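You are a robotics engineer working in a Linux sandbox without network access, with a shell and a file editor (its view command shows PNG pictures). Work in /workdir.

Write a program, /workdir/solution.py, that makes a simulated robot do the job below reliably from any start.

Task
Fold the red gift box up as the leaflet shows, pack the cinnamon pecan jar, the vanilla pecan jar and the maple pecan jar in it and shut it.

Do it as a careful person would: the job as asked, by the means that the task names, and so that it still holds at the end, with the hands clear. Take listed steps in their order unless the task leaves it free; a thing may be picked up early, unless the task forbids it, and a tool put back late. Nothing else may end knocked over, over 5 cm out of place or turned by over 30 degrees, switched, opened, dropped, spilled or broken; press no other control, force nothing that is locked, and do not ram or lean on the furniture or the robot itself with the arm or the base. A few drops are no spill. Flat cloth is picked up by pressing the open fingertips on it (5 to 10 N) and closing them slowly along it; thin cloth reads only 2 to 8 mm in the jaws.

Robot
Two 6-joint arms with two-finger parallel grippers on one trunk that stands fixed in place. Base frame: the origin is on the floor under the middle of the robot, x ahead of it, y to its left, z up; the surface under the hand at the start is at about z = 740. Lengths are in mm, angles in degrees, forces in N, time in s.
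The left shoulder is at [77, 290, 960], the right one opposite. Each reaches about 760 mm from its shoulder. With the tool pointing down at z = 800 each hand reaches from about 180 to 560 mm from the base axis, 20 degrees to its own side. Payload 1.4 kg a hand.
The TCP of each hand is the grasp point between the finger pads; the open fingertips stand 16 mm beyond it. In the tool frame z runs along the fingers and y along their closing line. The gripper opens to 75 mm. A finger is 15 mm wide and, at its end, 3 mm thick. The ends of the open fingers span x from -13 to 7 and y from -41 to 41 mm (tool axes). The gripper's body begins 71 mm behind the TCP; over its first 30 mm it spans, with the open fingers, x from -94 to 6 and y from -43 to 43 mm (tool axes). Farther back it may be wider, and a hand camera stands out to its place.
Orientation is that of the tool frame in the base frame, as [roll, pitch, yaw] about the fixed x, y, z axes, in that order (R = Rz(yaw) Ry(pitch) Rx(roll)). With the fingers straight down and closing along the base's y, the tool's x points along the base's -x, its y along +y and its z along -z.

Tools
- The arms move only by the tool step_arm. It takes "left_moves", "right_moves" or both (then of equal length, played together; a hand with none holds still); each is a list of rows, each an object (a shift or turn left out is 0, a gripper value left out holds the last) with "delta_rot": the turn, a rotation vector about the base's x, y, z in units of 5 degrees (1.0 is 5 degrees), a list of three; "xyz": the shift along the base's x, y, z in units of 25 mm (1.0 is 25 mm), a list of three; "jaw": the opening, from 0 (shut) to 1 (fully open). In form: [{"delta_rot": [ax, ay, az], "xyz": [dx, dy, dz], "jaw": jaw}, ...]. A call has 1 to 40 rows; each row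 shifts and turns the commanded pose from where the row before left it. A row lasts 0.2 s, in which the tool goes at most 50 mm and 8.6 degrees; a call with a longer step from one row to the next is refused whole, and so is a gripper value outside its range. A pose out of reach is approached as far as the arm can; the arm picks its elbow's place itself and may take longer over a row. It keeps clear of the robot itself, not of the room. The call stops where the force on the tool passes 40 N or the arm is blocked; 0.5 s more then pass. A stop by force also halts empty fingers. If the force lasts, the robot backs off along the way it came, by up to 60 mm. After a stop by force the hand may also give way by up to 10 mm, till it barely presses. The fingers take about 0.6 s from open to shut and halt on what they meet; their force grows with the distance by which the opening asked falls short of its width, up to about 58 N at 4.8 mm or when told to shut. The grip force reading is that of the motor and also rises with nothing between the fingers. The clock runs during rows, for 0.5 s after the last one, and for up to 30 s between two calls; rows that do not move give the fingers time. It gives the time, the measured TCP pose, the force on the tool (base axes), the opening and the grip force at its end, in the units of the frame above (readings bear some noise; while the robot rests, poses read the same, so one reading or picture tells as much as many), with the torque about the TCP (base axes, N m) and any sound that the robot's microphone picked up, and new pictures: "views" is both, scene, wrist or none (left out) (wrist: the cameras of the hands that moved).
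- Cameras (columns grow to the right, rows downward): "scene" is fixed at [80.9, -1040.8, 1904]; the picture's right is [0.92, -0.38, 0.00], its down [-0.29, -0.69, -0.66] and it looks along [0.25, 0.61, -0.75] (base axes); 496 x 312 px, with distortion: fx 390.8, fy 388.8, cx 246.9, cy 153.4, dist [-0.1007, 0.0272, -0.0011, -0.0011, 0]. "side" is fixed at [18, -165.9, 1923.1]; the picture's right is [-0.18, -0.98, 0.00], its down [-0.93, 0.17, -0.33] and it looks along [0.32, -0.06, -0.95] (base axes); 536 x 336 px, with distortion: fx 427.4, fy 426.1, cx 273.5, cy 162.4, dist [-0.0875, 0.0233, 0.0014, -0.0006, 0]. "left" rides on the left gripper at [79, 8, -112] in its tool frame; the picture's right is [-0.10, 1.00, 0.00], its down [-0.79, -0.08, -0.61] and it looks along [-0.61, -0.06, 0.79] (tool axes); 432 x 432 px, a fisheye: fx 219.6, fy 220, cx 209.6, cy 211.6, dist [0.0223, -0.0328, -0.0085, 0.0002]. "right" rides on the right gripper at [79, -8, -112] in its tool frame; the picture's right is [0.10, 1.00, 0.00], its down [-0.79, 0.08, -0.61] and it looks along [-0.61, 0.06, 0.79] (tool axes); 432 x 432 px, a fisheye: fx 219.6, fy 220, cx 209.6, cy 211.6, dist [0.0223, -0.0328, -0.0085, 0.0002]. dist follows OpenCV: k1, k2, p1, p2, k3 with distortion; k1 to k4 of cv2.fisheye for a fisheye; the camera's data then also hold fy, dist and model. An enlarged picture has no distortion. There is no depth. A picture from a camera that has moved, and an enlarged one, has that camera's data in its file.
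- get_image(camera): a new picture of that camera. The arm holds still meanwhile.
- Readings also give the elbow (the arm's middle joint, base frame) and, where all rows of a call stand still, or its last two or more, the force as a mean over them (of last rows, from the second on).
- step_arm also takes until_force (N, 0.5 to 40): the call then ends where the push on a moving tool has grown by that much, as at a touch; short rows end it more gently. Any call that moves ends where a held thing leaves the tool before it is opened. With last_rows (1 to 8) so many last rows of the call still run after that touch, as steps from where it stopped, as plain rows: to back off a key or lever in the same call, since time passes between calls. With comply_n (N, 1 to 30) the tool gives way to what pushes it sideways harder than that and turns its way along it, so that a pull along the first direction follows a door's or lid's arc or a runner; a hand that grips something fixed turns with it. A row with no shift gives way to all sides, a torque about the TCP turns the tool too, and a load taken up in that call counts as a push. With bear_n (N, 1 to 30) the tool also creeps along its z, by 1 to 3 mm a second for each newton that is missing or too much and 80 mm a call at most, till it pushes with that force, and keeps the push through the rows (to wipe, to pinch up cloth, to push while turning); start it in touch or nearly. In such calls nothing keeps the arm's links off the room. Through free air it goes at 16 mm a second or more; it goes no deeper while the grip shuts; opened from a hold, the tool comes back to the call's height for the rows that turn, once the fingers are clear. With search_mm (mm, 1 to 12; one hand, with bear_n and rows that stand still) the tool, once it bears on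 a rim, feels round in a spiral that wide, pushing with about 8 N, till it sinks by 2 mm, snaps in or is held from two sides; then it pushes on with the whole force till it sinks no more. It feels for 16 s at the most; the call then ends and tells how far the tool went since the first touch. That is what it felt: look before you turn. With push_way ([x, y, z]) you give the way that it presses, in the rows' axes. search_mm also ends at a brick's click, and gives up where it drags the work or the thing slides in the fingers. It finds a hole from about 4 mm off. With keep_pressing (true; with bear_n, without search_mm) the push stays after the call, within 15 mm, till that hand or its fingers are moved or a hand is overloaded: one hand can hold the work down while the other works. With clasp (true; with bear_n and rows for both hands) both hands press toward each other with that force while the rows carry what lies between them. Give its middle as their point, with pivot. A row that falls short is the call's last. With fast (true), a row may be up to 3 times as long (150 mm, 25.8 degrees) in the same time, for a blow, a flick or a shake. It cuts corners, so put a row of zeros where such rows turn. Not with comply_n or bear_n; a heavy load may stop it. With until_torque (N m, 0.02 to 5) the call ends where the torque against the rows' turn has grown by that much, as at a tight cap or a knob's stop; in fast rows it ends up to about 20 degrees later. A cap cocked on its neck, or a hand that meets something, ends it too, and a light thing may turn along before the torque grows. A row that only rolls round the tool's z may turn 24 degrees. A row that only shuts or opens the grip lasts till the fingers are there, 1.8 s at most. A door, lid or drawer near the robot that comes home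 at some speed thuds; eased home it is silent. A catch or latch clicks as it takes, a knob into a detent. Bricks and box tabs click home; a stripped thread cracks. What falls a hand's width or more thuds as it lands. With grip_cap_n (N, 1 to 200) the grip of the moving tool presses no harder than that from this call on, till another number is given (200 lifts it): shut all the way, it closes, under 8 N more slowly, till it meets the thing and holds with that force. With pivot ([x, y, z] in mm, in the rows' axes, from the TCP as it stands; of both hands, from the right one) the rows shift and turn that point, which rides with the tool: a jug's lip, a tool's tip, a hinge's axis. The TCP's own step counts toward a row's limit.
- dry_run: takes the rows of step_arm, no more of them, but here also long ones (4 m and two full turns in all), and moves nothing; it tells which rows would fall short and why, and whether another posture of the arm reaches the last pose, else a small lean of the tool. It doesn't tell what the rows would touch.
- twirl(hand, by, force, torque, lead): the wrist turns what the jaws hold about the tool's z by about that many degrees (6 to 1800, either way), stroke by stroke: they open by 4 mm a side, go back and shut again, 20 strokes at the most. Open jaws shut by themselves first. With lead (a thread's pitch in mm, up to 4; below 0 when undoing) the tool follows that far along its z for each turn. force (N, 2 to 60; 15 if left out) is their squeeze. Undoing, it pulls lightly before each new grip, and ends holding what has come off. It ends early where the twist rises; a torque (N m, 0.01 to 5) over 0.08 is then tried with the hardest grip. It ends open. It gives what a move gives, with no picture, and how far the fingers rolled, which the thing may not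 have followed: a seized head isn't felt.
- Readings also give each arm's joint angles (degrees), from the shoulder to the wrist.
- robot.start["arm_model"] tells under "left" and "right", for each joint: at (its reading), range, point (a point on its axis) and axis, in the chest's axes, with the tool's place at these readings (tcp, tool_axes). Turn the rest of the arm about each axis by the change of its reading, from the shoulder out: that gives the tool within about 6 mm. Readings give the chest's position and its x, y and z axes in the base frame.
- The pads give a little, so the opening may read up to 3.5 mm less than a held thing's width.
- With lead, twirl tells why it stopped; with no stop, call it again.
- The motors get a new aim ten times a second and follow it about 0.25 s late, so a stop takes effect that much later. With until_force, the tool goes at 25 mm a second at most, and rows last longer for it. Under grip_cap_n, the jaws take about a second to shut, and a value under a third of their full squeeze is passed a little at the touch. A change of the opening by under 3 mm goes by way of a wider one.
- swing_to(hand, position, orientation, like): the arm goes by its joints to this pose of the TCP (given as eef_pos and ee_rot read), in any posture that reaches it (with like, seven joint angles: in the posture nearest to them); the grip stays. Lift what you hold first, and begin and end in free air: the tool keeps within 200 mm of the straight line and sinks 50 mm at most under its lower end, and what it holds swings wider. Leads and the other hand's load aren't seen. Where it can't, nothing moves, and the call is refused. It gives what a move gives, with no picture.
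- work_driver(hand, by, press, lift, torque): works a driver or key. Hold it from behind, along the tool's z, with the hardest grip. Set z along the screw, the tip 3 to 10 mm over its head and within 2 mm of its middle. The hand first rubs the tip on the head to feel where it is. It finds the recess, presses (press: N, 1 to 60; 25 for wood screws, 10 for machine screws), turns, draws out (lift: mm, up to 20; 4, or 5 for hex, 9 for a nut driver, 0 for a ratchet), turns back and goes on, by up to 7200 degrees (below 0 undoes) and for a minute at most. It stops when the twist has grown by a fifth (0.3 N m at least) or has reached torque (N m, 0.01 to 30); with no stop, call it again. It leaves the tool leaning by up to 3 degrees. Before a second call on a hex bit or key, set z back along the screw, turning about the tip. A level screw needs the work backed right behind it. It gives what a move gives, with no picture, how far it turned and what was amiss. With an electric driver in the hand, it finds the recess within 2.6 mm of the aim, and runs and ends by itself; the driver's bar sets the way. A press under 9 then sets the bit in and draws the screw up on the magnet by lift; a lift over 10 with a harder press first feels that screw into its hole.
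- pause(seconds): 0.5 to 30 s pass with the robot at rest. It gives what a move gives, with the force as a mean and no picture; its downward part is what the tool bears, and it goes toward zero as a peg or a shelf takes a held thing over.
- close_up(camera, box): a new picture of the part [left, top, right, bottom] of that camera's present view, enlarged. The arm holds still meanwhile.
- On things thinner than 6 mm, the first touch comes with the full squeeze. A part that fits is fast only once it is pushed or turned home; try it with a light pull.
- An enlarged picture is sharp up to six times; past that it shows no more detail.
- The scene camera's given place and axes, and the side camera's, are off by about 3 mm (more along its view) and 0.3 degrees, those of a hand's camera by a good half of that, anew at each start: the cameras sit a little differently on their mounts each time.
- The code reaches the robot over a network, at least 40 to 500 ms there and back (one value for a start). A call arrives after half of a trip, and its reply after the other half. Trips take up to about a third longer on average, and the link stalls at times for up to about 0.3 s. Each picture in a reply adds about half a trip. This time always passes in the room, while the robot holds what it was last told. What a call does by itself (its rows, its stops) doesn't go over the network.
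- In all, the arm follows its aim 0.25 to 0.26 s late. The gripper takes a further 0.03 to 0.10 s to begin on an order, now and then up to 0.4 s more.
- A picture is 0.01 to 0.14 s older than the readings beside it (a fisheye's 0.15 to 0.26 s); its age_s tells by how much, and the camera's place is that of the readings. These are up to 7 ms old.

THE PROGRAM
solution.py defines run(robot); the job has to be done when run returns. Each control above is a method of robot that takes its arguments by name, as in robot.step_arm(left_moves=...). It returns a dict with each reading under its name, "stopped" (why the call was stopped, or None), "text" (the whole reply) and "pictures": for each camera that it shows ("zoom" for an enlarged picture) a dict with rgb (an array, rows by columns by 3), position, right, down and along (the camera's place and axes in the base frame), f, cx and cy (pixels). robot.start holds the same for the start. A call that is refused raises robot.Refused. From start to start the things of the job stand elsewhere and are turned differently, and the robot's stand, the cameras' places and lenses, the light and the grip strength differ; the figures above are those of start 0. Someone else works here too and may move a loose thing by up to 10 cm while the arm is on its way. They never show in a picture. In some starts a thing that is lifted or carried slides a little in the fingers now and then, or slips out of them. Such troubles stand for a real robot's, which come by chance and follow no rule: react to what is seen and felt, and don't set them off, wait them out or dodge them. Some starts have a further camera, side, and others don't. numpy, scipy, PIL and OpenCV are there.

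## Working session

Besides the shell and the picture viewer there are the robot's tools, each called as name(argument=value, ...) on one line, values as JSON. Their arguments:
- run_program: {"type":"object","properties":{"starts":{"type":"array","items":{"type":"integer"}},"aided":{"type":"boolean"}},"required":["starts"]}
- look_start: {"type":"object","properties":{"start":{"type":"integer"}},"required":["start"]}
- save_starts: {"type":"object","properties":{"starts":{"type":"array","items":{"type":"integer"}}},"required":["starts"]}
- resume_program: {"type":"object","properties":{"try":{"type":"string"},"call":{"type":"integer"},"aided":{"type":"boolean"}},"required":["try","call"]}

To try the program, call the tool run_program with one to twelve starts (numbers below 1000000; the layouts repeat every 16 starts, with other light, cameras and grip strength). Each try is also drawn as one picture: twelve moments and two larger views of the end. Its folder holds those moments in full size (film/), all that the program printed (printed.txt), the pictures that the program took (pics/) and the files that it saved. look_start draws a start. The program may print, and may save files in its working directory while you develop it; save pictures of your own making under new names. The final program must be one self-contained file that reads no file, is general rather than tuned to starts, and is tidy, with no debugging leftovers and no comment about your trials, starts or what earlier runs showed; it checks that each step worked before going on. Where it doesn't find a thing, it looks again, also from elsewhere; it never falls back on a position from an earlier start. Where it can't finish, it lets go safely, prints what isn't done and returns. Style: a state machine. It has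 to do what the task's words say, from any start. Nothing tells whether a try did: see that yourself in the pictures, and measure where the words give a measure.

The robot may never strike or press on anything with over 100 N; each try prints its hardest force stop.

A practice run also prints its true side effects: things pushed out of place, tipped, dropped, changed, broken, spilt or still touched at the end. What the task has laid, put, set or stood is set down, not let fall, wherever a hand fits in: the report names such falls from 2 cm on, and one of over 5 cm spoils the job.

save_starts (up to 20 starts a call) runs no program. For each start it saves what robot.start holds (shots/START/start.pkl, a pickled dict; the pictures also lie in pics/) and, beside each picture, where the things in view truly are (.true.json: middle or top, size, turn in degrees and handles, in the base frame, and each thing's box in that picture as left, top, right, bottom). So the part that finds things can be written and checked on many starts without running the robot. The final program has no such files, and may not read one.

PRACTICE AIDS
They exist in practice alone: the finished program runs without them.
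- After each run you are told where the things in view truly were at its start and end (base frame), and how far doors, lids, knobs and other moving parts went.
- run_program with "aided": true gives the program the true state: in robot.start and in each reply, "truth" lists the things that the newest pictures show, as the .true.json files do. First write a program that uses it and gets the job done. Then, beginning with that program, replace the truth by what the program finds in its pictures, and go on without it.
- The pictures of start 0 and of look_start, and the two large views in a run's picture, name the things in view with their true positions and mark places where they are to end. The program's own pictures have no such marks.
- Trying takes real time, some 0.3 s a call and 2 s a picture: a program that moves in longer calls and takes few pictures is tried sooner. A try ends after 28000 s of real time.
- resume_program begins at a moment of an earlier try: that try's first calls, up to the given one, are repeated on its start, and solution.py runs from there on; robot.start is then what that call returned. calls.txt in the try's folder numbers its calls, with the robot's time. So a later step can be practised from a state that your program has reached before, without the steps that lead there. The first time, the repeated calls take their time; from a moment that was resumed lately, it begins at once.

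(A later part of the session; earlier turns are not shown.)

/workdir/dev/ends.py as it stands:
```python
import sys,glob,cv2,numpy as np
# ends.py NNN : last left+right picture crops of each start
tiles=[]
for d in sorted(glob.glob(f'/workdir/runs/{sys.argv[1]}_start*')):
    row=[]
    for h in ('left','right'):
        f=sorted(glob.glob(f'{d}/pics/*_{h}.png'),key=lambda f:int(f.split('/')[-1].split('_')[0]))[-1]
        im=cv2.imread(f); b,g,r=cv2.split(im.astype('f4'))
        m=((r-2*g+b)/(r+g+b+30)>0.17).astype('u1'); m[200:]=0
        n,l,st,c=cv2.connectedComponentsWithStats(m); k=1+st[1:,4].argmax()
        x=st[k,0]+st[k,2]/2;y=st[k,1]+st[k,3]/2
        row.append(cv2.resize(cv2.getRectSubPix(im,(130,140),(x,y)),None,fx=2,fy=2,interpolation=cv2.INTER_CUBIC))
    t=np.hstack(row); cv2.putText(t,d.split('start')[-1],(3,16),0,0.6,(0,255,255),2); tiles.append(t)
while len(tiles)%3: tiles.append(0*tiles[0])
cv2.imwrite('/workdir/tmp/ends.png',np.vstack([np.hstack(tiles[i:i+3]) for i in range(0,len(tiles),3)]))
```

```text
truly, at the start (base frame, mm): red gift box middle [312.0, 64.0, 741.0], turned -91.0 degrees; cinnamon pecan jar middle [411.0, 401.0, 761.0], turned 44.0 degrees; red gift box inside top [316.0, 64.0, 743.0], turned -91.0 degrees; vanilla pecan jar middle [394.0, 294.0, 761.0], turned -68.0 degrees; maple pecan jar middle [328.0, -422.0, 761.0], turned -39.0 degrees; red gift box right outer wall middle [309.0, -72.0, 741.0], turned to -0.0 degrees (shut 90.0, open 0.0); red gift box right front ear middle [222.0, -59.0, 741.0], turned to -0.0 degrees (shut 90.0, open 0.0); red gift box right wall top middle [308.0, -108.0, 741.0], turned to 0.0 degrees (shut 90.0, open 0.0); red gift box right inner wall middle [307.0, -143.0, 741.0], turned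 to 0.0 degrees (shut 90.0, open 0.0); red gift box left outer wall middle [315.0, 200.0, 741.0], turned to -0.0 degrees (shut 90.0, open 0.0); red gift box left front ear middle [227.0, 191.0, 741.0], turned to -0.0 degrees (shut 90.0, open 0.0); red gift box left wall top middle [316.0, 236.0, 741.0], turned to 0.0 degrees (shut 90.0, open 0.0); red gift box right back ear middle [397.0, -63.0, 741.0], turned to 0.0 degrees (shut 90.0, open 0.0); red gift box front wall middle [223.0, 66.0, 741.0], turned to 0.0 degrees (shut 90.0, open 0.0); red gift box left inner wall middle [316.0, 271.0, 741.0], turned to 0.0 degrees (shut 90.0, open 0.0); red gift box left back ear middle [402.0, 187.0, 741.0], turned to 0.0 degrees (shut 90.0, open 0.0)
truly, at the end (base frame, mm): red gift box middle [415.0, 13.0, 741.0], turned -92.0 degrees; cinnamon pecan jar middle [410.0, -40.0, 764.0], turned -49.0 degrees; maple pecan jar middle [415.0, 69.0, 764.0], turned 24.0 degrees; red gift box left wall top middle [419.0, 113.0, 807.0], turned to 82.2 degrees (shut 90.0, open 0.0); red gift box right wall top middle [411.0, -88.0, 807.0], turned to 85.8 degrees (shut 90.0, open 0.0); red gift box left lid wing middle [422.0, 105.0, 780.0], turned to 89.1 degrees (shut 90.0, open 0.0); red gift box right lid wing middle [415.0, -79.0, 780.0], turned to 90.7 degrees (shut 90.0, open 0.0); red gift box left outer wall middle [419.0, 116.0, 774.0], turned to 89.6 degrees (shut 90.0, open 0.0); red gift box left inner wall middle [419.0, 109.0, 775.0], turned to 97.1 degrees (shut 90.0, open 0.0); red gift box right outer wall middle [411.0, -91.0, 774.0], turned to 89.6 degrees (shut 90.0, open 0.0); red gift box right inner wall middle [411.0, -84.0, 775.0], turned to 93.6 degrees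 (shut 90.0, open 0.0); red gift box left front ear middle [388.0, 114.0, 772.0], turned to 89.5 degrees (shut 90.0, open 0.0); red gift box right front ear middle [380.0, -86.0, 772.0], turned to 89.5 degrees (shut 90.0, open 0.0); red gift box left back ear middle [451.0, 111.0, 773.0], turned to 89.5 degrees (shut 90.0, open 0.0); red gift box lid middle [417.0, 12.0, 804.0], turned to 93.2 degrees (shut 90.0, open 0.0); red gift box front wall middle [359.0, 15.0, 774.0], turned to 91.1 degrees (shut 90.0, open 0.0)
truly, parts that move: red gift box right outer wall turns from 90 (shut) to 0 (open) degrees: -0 at the start, -0.2 to 90.5 on the way, 89.6 at the end; red gift box right front ear turns from 90 (shut) to 0 (open) degrees: -0 at the start, -77.9 to 159.2 on the way, 89.5 at the end; red gift box right wall top turns from 90 (shut) to 0 (open) degrees: 0 at the start, -2.7 to 88.8 on the way, 85.8 at the end; red gift box right inner wall turns from 90 (shut) to 0 (open) degrees: 0 at the start, 0 to 125 on the way, 93.6 at the end; red gift box left outer wall turns from 90 (shut) to 0 (open) degrees: -0 at the start, -0.1 to 90.5 on the way, 89.6 at the end; red gift box left front ear turns from 90 (shut) to 0 (open) degrees: -0 at the start, -77.9 to 157.7 on the way, 89.5 at the end; red gift box left wall top turns from 90 (shut) to 0 (open) degrees: 0 at the start, -1.5 to 85.4 on the way, 82.2 at the end; red gift box right back ear turns from 90 (shut) to 0 (open) degrees: 0 at the start, 0 to 172 on the way, 89.4 at the end
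Done: the box is folded, packed and shut.

start 165: the program ran to its end; ended at 782 s after 586 calls; force stops 0; side effects: none; picture: runs/094_start165/film.png
truly, at the start (base frame, mm): red gift box middle [454.0, 1.0, 741.0], turned -59.0 degrees; cinnamon pecan jar middle [509.0, 403.0, 761.0], turned -41.0 degrees; red gift box inside top [457.0, 3.0, 743.0], turned -59.0 degrees; vanilla pecan jar middle [291.0, 416.0, 761.0], turned -32.0 degrees; maple pecan jar middle [290.0, -205.0, 761.0], turned -138.0 degrees; red gift box left front ear middle [314.0, 62.0, 741.0], turned to -0.0 degrees (shut 90.0, open 0.0); red gift box front wall middle [378.0, -45.0, 741.0], turned to 0.0 degrees (shut 90.0, open 0.0); red gift box left inner wall middle [346.0, 178.0, 741.0], turned to 0.0 degrees (shut 90.0, open 0.0); red gift box left wall top middle [365.0, 148.0, 741.0], turned to 0.0 degrees (shut 90.0, open 0.0); large flame ring middle [255.0, 330.0, 749.0], turned -81.0 degrees; red gift box left outer wall middle [383.0, 117.0, 741.0], turned to -0.0 degrees (shut 90.0, open 0.0); red gift box left back ear middle [464.0, 153.0, 741.0], turned to 0.0 degrees (shut 90.0, open 0.0); red gift box right front ear middle [443.0, -151.0, 741.0], turned to -0.0 degrees (shut 90.0, open 0.0); red gift box left lid wing middle [545.0, 192.0, 741.0], turned to 0.0 degrees (shut 90.0, open 0.0); red gift box back wall middle [530.0, 47.0, 741.0], turned to -0.0 degrees (shut 90.0, open 0.0); red gift box right outer wall middle [524.0, -115.0, 741.0], turned to -0.0 degrees (shut 90.0, open 0.0)
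truly, at the end (base frame, mm): red gift box middle [419.0, 27.0, 741.0], turned -89.0 degrees; cinnamon pecan jar middle [412.0, -26.0, 764.0], turned -120.0 degrees; red gift box inside top [423.0, 27.0, 743.0], turned -89.0 degrees; vanilla pecan jar middle [413.0, 24.0, 764.0], turned -60.0 degrees; maple pecan jar middle [412.0, 85.0, 764.0], turned -107.0 degrees; red gift box left wall top middle [417.0, 127.0, 807.0], turned to 82.2 degrees (shut 90.0, open 0.0); red gift box right wall top middle [422.0, -73.0, 807.0], turned to 87.3 degrees (shut 90.0, open 0.0); red gift box left lid wing middle [421.0, 117.0, 780.0], turned to 94.3 degrees (shut 90.0, open 0.0); red gift box right lid wing middle [425.0, -64.0, 780.0], turned to 93.6 degrees (shut 90.0, open 0.0); red gift box left outer wall middle [417.0, 130.0, 774.0], turned to 89.6 degrees (shut 90.0, open 0.0); red gift box left inner wall middle [417.0, 123.0, 775.0], turned to 97.1 degrees (shut 90.0, open 0.0); red gift box right outer wall middle [422.0, -77.0, 774.0], turned to 89.6 degrees (shut 90.0, open 0.0); red gift box right inner wall middle [422.0, -70.0, 775.0], turned to 92.0 degrees (shut 90.0, open 0.0); red gift box left front ear middle [386.0, 126.0, 772.0], turned to 89.5 degrees (shut 90.0, open 0.0); red gift box right front ear middle [391.0, -74.0, 772.0], turned to 89.5 degrees (shut 90.0, open 0.0); red gift box left back ear middle [449.0, 128.0, 773.0], turned to 89.6 degrees (shut 90.0, open 0.0)
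truly, parts that move: red gift box left front ear turns from 90 (shut) to 0 (open) degrees: -0 at the start, -78.7 to 157.9 on the way, 89.5 at the end; red gift box front wall turns from 90 (shut) to 0 (open) degrees: 0 at the start, 0 to 161.6 on the way, 91.2 at the end; red gift box left inner wall turns from 90 (shut) to 0 (open) degrees: 0 at the start, -0.1 to 125.9 on the way, 97.1 at the end; red gift box left wall top turns from 90 (shut) to 0 (open) degrees: 0 at the start, -2.3 to 83.3 on the way, 82.2 at the end; red gift box left outer wall turns from 90 (shut) to 0 (open) degrees: -0 at the start, -0.2 to 90.5 on the way, 89.6 at the end; red gift box left back ear turns from 90 (shut) to 0 (open) degrees: 0 at the start, 0 to 172 on the way, 89.6 at the end; red gift box right front ear turns from 90 (shut) to 0 (open) degrees: -0 at the start, -78.7 to 158.4 on the way, 89.5 at the end; red gift box left lid wing turns from 90 (shut) to 0 (open) degrees: 0 at the start, -3.2 to 172 on the way, 94.3 at the end
Done: the box is folded, packed and shut.

start 166: the program ran to its end; ended at 756 s after 524 calls; force stops 0; side effects: none; picture: runs/094_start166/film.png
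truly, at the start (base frame, mm): red gift box middle [307.0, -1.0, 741.0], turned -68.0 degrees; cinnamon pecan jar middle [436.0, 405.0, 761.0], turned -71.0 degrees; red gift box inside top [311.0, 1.0, 743.0], turned -68.0 degrees; vanilla pecan jar middle [420.0, 293.0, 761.0], turned -70.0 degrees; maple pecan jar middle [311.0, -452.0, 761.0], turned -64.0 degrees; large flame ring middle [305.0, 230.0, 749.0], turned -81.0 degrees; red gift box front wall middle [225.0, -34.0, 741.0], turned to 0.0 degrees (shut 90.0, open 0.0); red gift box left back ear middle [340.0, 148.0, 741.0], turned to 0.0 degrees (shut 90.0, open 0.0); red gift box left lid wing middle [426.0, 174.0, 741.0], turned to 0.0 degrees (shut 90.0, open 0.0); red gift box right front ear middle [273.0, -150.0, 741.0], turned to -0.0 degrees (shut 90.0, open 0.0); red gift box left wall top middle [241.0, 158.0, 741.0], turned to 0.0 degrees (shut 90.0, open 0.0); red gift box right outer wall middle [359.0, -126.0, 741.0], turned to -0.0 degrees (shut 90.0, open 0.0); red gift box left inner wall middle [228.0, 191.0, 741.0], turned to 0.0 degrees (shut 90.0, open 0.0); red gift box left outer wall middle [255.0, 125.0, 741.0], turned to -0.0 degrees (shut 90.0, open 0.0); red gift box right wall top middle [372.0, -159.0, 741.0], turned to 0.0 degrees (shut 90.0, open 0.0); red gift box back wall middle [389.0, 33.0, 741.0], turned to -0.0 degrees (shut 90.0, open 0.0)
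truly, at the end (base frame, mm): red gift box middle [407.0, 21.0, 741.0], turned -92.0 degrees; cinnamon pecan jar middle [401.0, -36.0, 764.0], turned -162.0 degrees; vanilla pecan jar middle [406.0, 14.0, 764.0], turned -141.0 degrees; maple pecan jar middle [410.0, 74.0, 764.0], turned 15.0 degrees; red gift box right wall top middle [404.0, -79.0, 807.0], turned to 87.5 degrees (shut 90.0, open 0.0); red gift box left wall top middle [409.0, 121.0, 807.0], turned to 82.7 degrees (shut 90.0, open 0.0); red gift box right lid wing middle [409.0, -70.0, 780.0], turned to 91.7 degrees (shut 90.0, open 0.0); red gift box left lid wing middle [414.0, 112.0, 780.0], turned to 91.9 degrees (shut 90.0, open 0.0); red gift box right outer wall middle [404.0, -83.0, 774.0], turned to 89.6 degrees (shut 90.0, open 0.0); red gift box right inner wall middle [404.0, -75.0, 775.0], turned to 91.8 degrees (shut 90.0, open 0.0); red gift box left outer wall middle [409.0, 124.0, 774.0], turned to 89.6 degrees (shut 90.0, open 0.0); red gift box left inner wall middle [409.0, 117.0, 775.0], turned to 96.6 degrees (shut 90.0, open 0.0); red gift box right front ear middle [373.0, -78.0, 772.0], turned to 89.5 degrees (shut 90.0, open 0.0); red gift box left front ear middle [378.0, 122.0, 772.0], turned to 89.5 degrees (shut 90.0, open 0.0); red gift box left back ear middle [442.0, 120.0, 774.0], turned to 89.5 degrees (shut 90.0, open 0.0); red gift box lid middle [411.0, 21.0, 804.0], turned to 94.7 degrees (shut 90.0, open 0.0)
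truly, parts that move: red gift box front wall turns from 90 (shut) to 0 (open) degrees: 0 at the start, 0 to 162 on the way, 91.2 at the end; red gift box left back ear turns from 90 (shut) to 0 (open) degrees: 0 at the start, 0 to 172 on the way, 89.5 at the end; red gift box left lid wing turns from 90 (shut) to 0 (open) degrees: 0 at the start, -1 to 172 on the way, 91.9 at the end; red gift box right front ear turns from 90 (shut) to 0 (open) degrees: -0 at the start, -78.8 to 158.1 on the way, 89.5 at the end; red gift box left wall top turns from 90 (shut) to 0 (open) degrees: 0 at the start, -2.3 to 83.7 on the way, 82.7 at the end; red gift box right outer wall turns from 90 (shut) to 0 (open) degrees: -0 at the start, -0.3 to 90.4 on the way, 89.6 at the end; red gift box left inner wall turns from 90 (shut) to 0 (open) degrees: 0 at the start, -0.1 to 109.9 on the way, 96.6 at the end; red gift box left outer wall turns from 90 (shut) to 0 (open) degrees: -0 at the start, -0.3 to 90.4 on the way, 89.6 at the end
Done: the box is folded, packed and shut.

start 167: the program ran to its end; ended at 743 s after 525 calls; force stops 0; side effects: none; picture: runs/094_start167/film.png
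truly, at the start (base frame, mm): red gift box middle [407.0, -108.0, 741.0], turned -49.0 degrees; cinnamon pecan jar middle [450.0, 256.0, 761.0], turned -38.0 degrees; red gift box inside top [410.0, -105.0, 743.0], turned -49.0 degrees; vanilla pecan jar middle [566.0, 241.0, 761.0], turned -128.0 degrees; maple pecan jar middle [343.0, -402.0, 761.0], turned -28.0 degrees; red gift box front wall middle [341.0, -166.0, 741.0], turned to 0.0 degrees (shut 90.0, open 0.0); red gift box left front ear middle [259.0, -71.0, 741.0], turned to -0.0 degrees (shut 90.0, open 0.0); red gift box left outer wall middle [318.0, -5.0, 741.0], turned to -0.0 degrees (shut 90.0, open 0.0); red gift box left wall top middle [295.0, 22.0, 741.0], turned to -0.0 degrees (shut 90.0, open 0.0); red gift box right front ear middle [423.0, -259.0, 741.0], turned to -0.0 degrees (shut 90.0, open 0.0); red gift box back wall middle [475.0, -49.0, 741.0], turned to -0.0 degrees (shut 90.0, open 0.0); red gift box left inner wall middle [271.0, 49.0, 741.0], turned to -0.0 degrees (shut 90.0, open 0.0); red gift box left back ear middle [391.0, 44.0, 741.0], turned to 0.0 degrees (shut 90.0, open 0.0); red gift box right outer wall middle [497.0, -210.0, 741.0], turned to -0.0 degrees (shut 90.0, open 0.0); red gift box right wall top middle [520.0, -237.0, 741.0], turned to 0.0 degrees (shut 90.0, open 0.0); small flame ring middle [390.0, 643.0, 749.0], turned -90.0 degrees
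truly, at the end (base frame, mm): red gift box middle [409.0, 26.0, 741.0], turned -90.0 degrees; cinnamon pecan jar middle [411.0, -30.0, 764.0], turned -97.0 degrees; red gift box inside top [413.0, 26.0, 743.0], turned -90.0 degrees; vanilla pecan jar middle [408.0, 22.0, 764.0], turned 171.0 degrees; maple pecan jar middle [411.0, 82.0, 764.0], turned 64.0 degrees; red gift box right wall top middle [409.0, -74.0, 807.0], turned to 81.2 degrees (shut 90.0, open 0.0); red gift box left wall top middle [408.0, 126.0, 807.0], turned to 80.3 degrees (shut 90.0, open 0.0); red gift box right lid wing middle [413.0, -66.0, 780.0], turned to 90.1 degrees (shut 90.0, open 0.0); red gift box left lid wing middle [412.0, 118.0, 780.0], turned to 90.5 degrees (shut 90.0, open 0.0); red gift box right outer wall middle [409.0, -77.0, 774.0], turned to 89.6 degrees (shut 90.0, open 0.0); red gift box right inner wall middle [409.0, -70.0, 776.0], turned to 98.1 degrees (shut 90.0, open 0.0); red gift box left outer wall middle [408.0, 130.0, 774.0], turned to 89.6 degrees (shut 90.0, open 0.0); red gift box left inner wall middle [408.0, 123.0, 776.0], turned to 99.0 degrees (shut 90.0, open 0.0); red gift box right front ear middle [378.0, -74.0, 772.0], turned to 89.5 degrees (shut 90.0, open 0.0); red gift box left front ear middle [377.0, 126.0, 772.0], turned to 89.5 degrees (shut 90.0, open 0.0); red gift box left back ear middle [440.0, 126.0, 773.0], turned to 89.5 degrees (shut 90.0, open 0.0)
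truly, parts that move: red gift box front wall turns from 90 (shut) to 0 (open) degrees: 0 at the start, 0 to 161.2 on the way, 91.2 at the end; red gift box left front ear turns from 90 (shut) to 0 (open) degrees: -0 at the start, -77.2 to 158.9 on the way, 89.5 at the end; red gift box left outer wall turns from 90 (shut) to 0 (open) degrees: -0 at the start, -0.2 to 90.5 on the way, 89.6 at the end; red gift box left wall top turns from 90 (shut) to 0 (open) degrees: -0 at the start, -0.7 to 83.6 on the way, 80.3 at the end; red gift box right front ear turns from 90 (shut) to 0 (open) degrees: -0 at the start, -77.2 to 159 on the way, 89.5 at the end; red gift box back wall turns from 90 (shut) to 0 (open) degrees: -0 at the start, -0.4 to 90.1 on the way, 88.8 at the end; red gift box left inner wall turns from 90 (shut) to 0 (open) degrees: -0 at the start, -0.1 to 125.5 on the way, 99 at the end; red gift box left back ear turns from 90 (shut) to 0 (open) degrees: 0 at the start, 0 to 172 on the way, 89.5 at the end
Done: the box is folded, packed and shut.
```

```bash
cd /workdir && cmp solution.py tmp/solution_094.py && echo same && python3 dev/ends.py 094 && ls runs | grep '^094' && wc -l solution.py
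```

```text
same
094_start156
094_start157
094_start158
094_start159
094_start160
094_start161
094_start162
094_start163
094_start164
094_start165
094_start166
094_start167
1932 solution.py
```

View /workdir/tmp/ends.png

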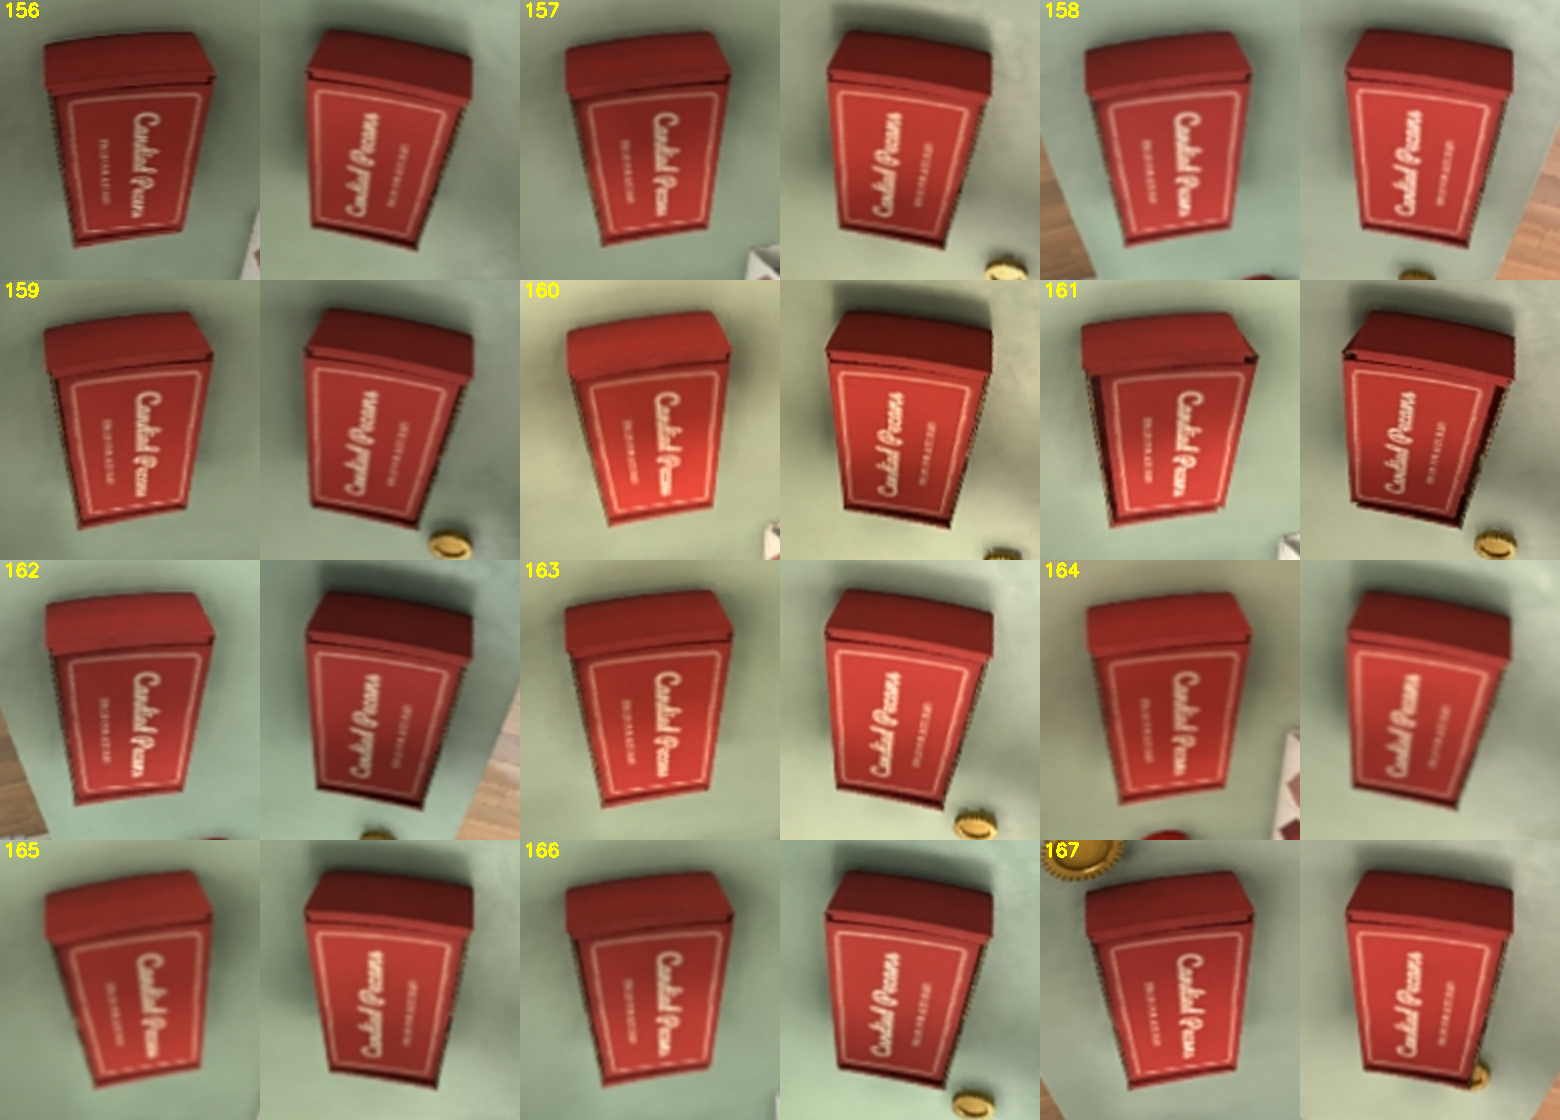

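```bash
cd /workdir && cat dev/mont.py && for s in 163 164; do echo == $s; ls runs/094_start$s; ls runs/094_start$s/pics/*.png | tail -32; cat runs/094_start$s/printed.txt; done
```

```text
import sys,glob,cv2,numpy as np
# usage: mont.py cols scale files...
cols=int(sys.argv[1]); sc=float(sys.argv[2]); fs=sys.argv[3:]
ims=[cv2.imread(f) for f in fs]
H=max(i.shape[0] for i in ims);W=max(i.shape[1] for i in ims)
out=np.zeros((H*((len(ims)+cols-1)//cols),W*cols,3),np.uint8)
for k,(i,f) in enumerate(zip(ims,fs)):
    cv2.putText(i,f.split('/')[-1][:-4],(3,16),0,0.55,(0,255,255),2)
    out[H*(k//cols):H*(k//cols)+i.shape[0],W*(k%cols):W*(k%cols)+i.shape[1]]=i
cv2.imwrite('/workdir/tmp/a.png',cv2.resize(out,None,fx=sc,fy=sc,interpolation=cv2.INTER_AREA if sc<1 else cv2.INTER_CUBIC))
== 163
calls.txt
film
film.png
pics
printed.txt
solution.py
runs/094_start163/pics/450_left.png
runs/094_start163/pics/451_right.png
runs/094_start163/pics/460_left.png
runs/094_start163/pics/465_left.png
runs/094_start163/pics/474_left.png
runs/094_start163/pics/482_left.png
runs/094_start163/pics/483_right.png
runs/094_start163/pics/491_right.png
runs/094_start163/pics/494_right.png
runs/094_start163/pics/503_right.png
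runs/094_start163/pics/512_left.png
runs/094_start163/pics/513_right.png
runs/094_start163/pics/516_left.png
runs/094_start163/pics/517_right.png
runs/094_start163/pics/526_left.png
runs/094_start163/pics/527_right.png
runs/094_start163/pics/529_left.png
runs/094_start163/pics/530_right.png
runs/094_start163/pics/540_left.png
runs/094_start163/pics/541_right.png
runs/094_start163/pics/544_right.png
runs/094_start163/pics/551_left.png
runs/094_start163/pics/563_left.png
runs/094_start163/pics/564_right.png
runs/094_start163/pics/568_left.png
runs/094_start163/pics/594_left.png
runs/094_start163/pics/595_right.png
runs/094_start163/pics/598_left.png
runs/094_start163/pics/606_left.png
runs/094_start163/pics/607_right.png
runs/094_start163/pics/618_left.png
runs/094_start163/pics/619_right.png
Done: the box is folded, packed and shut.
== 164
calls.txt
film
film.png
pics
printed.txt
solution.py
runs/094_start164/pics/425_left.png
runs/094_start164/pics/426_right.png
runs/094_start164/pics/432_left.png
runs/094_start164/pics/434_left.png
runs/094_start164/pics/446_left.png
runs/094_start164/pics/454_left.png
runs/094_start164/pics/455_right.png
runs/094_start164/pics/462_right.png
runs/094_start164/pics/465_right.png
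runs/094_start164/pics/477_right.png
runs/094_start164/pics/485_left.png
runs/094_start164/pics/486_right.png
runs/094_start164/pics/488_left.png
runs/094_start164/pics/489_right.png
runs/094_start164/pics/500_left.png
runs/094_start164/pics/501_right.png
runs/094_start164/pics/503_left.png
runs/094_start164/pics/504_right.png
runs/094_start164/pics/513_left.png
runs/094_start164/pics/514_right.png
runs/094_start164/pics/518_right.png
runs/094_start164/pics/523_left.png
runs/094_start164/pics/533_left.png
runs/094_start164/pics/534_right.png
runs/094_start164/pics/537_left.png
runs/094_start164/pics/562_left.png
runs/094_start164/pics/563_right.png
runs/094_start164/pics/566_left.png
runs/094_start164/pics/574_left.png
runs/094_start164/pics/575_right.png
runs/094_start164/pics/585_left.png
runs/094_start164/pics/586_right.png
Done: the box is folded, packed and shut.
```

```bash
cd /workdir && cat > tmp/jars_check.py <<'E'
import glob,cv2,numpy as np
tiles=[]
for s in range(156,168):
    fs=sorted(glob.glob(f'runs/094_start{s}/pics/*.png'), key=lambda f:int(f.split('/')[-1].split('_')[0]))
    for k in (-22,-21):
        im=cv2.imread(fs[k]); im=cv2.resize(im,(432,432))[20:340,56:376].copy()
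        cv2.putText(im,f'{s} '+fs[k].split('/')[-1][:-4],(3,16),0,0.55,(0,255,255),2)
        tiles.append(im)
cv2.imwrite('tmp/jars.png',np.vstack([np.hstack(tiles[i:i+6]) for i in range(0,24,6)]))
E
python3 tmp/jars_check.py; for s in $(seq 156 167); do echo "== $s"; cat runs/094_start$s/printed.txt; done; ls runs/094_start161/film
```

```text
== 156
Done: the box is folded, packed and shut.
== 157
raising the front wall: stopped in row 24 (left hand): the force on the tool passed its limit at 40 N (the readings are from after the stop); the commanded pose is now the measured one
Done: the box is folded, packed and shut.
== 158
Done: the box is folded, packed and shut.
== 159
packing the jars: the vanilla jar stands elsewhere
Done: the box is folded, packed and shut.
== 160
packing the jars: the jar is not in the fingers
Done: the box is folded, packed and shut.
== 161
Done: the box is folded, packed and shut.
== 162
Done: the box is folded, packed and shut.
== 163
Done: the box is folded, packed and shut.
== 164
Done: the box is folded, packed and shut.
== 165
Done: the box is folded, packed and shut.
== 166
Done: the box is folded, packed and shut.
== 167
Done: the box is folded, packed and shut.
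00_0s.png
01_34s.png
02_66s.png
03_103s.png
04_146s.png
05_212s.png
06_331s.png
07_461s.png
08_602s.png
09_707s.png
10_831s.png
11_931s.png
```

View /workdir/tmp/jars.png

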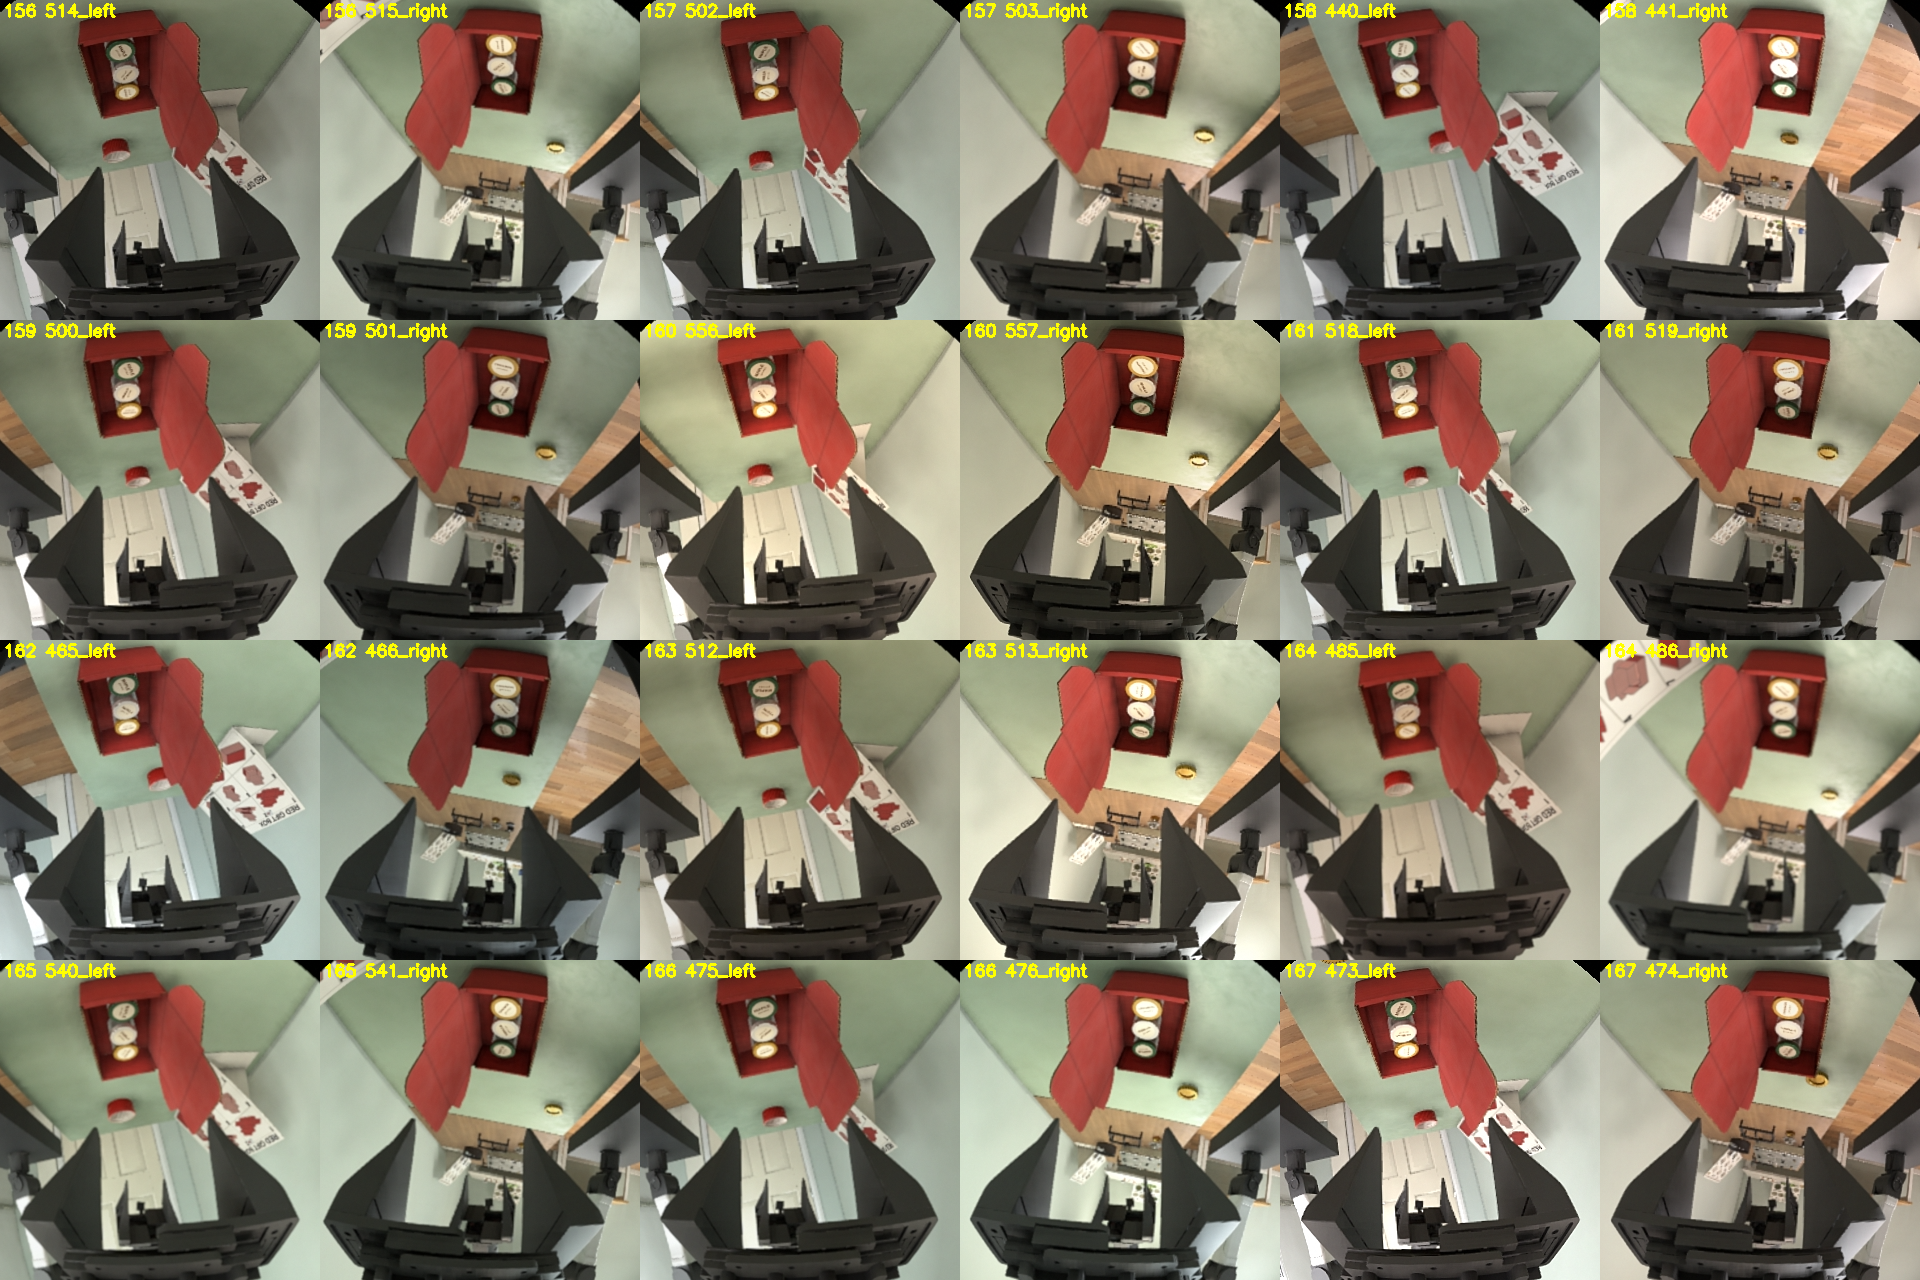

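View /workdir/runs/094_start161/film.png

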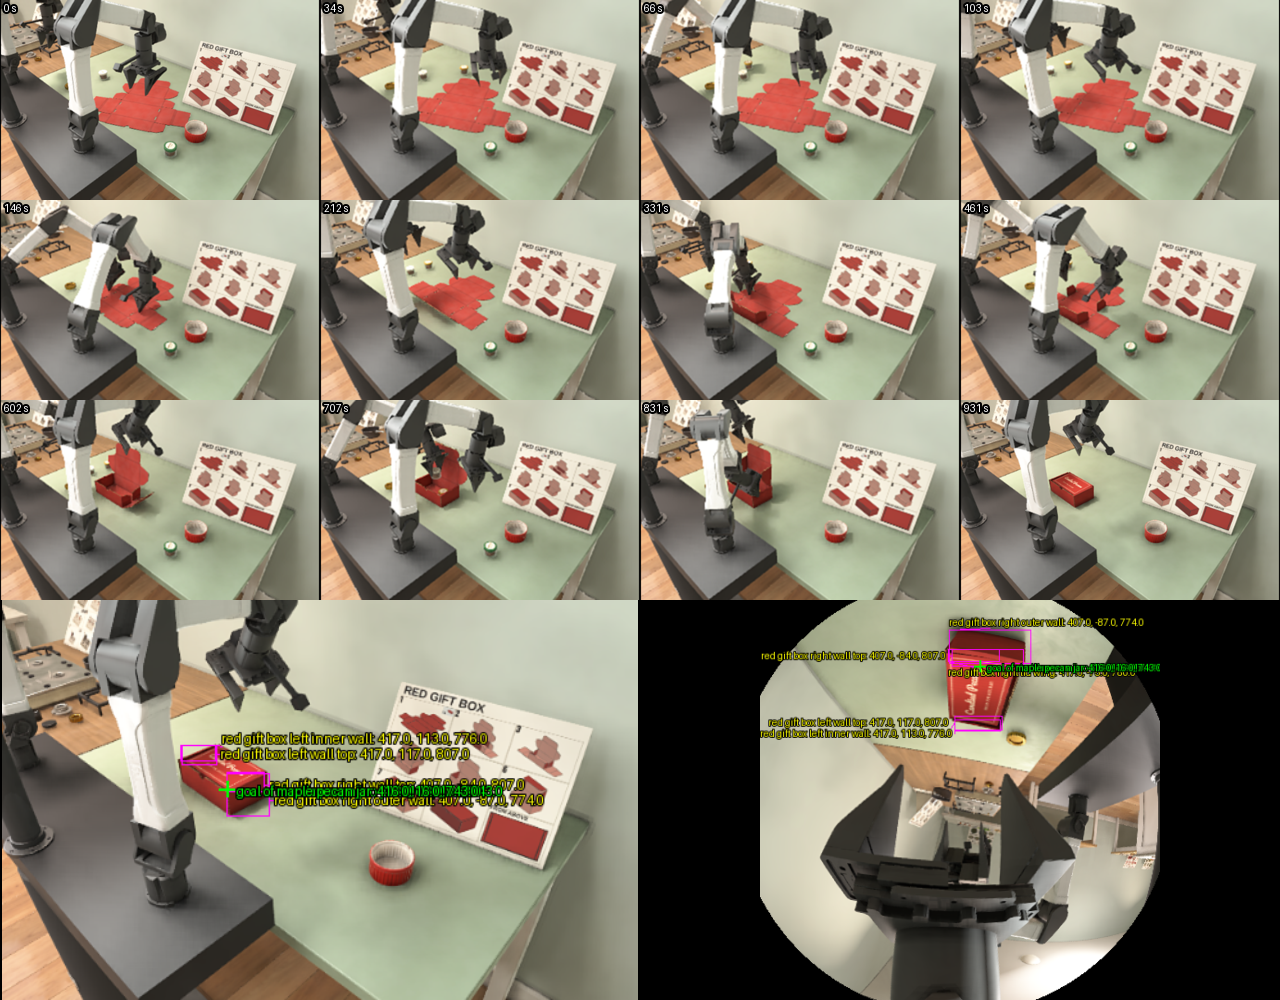

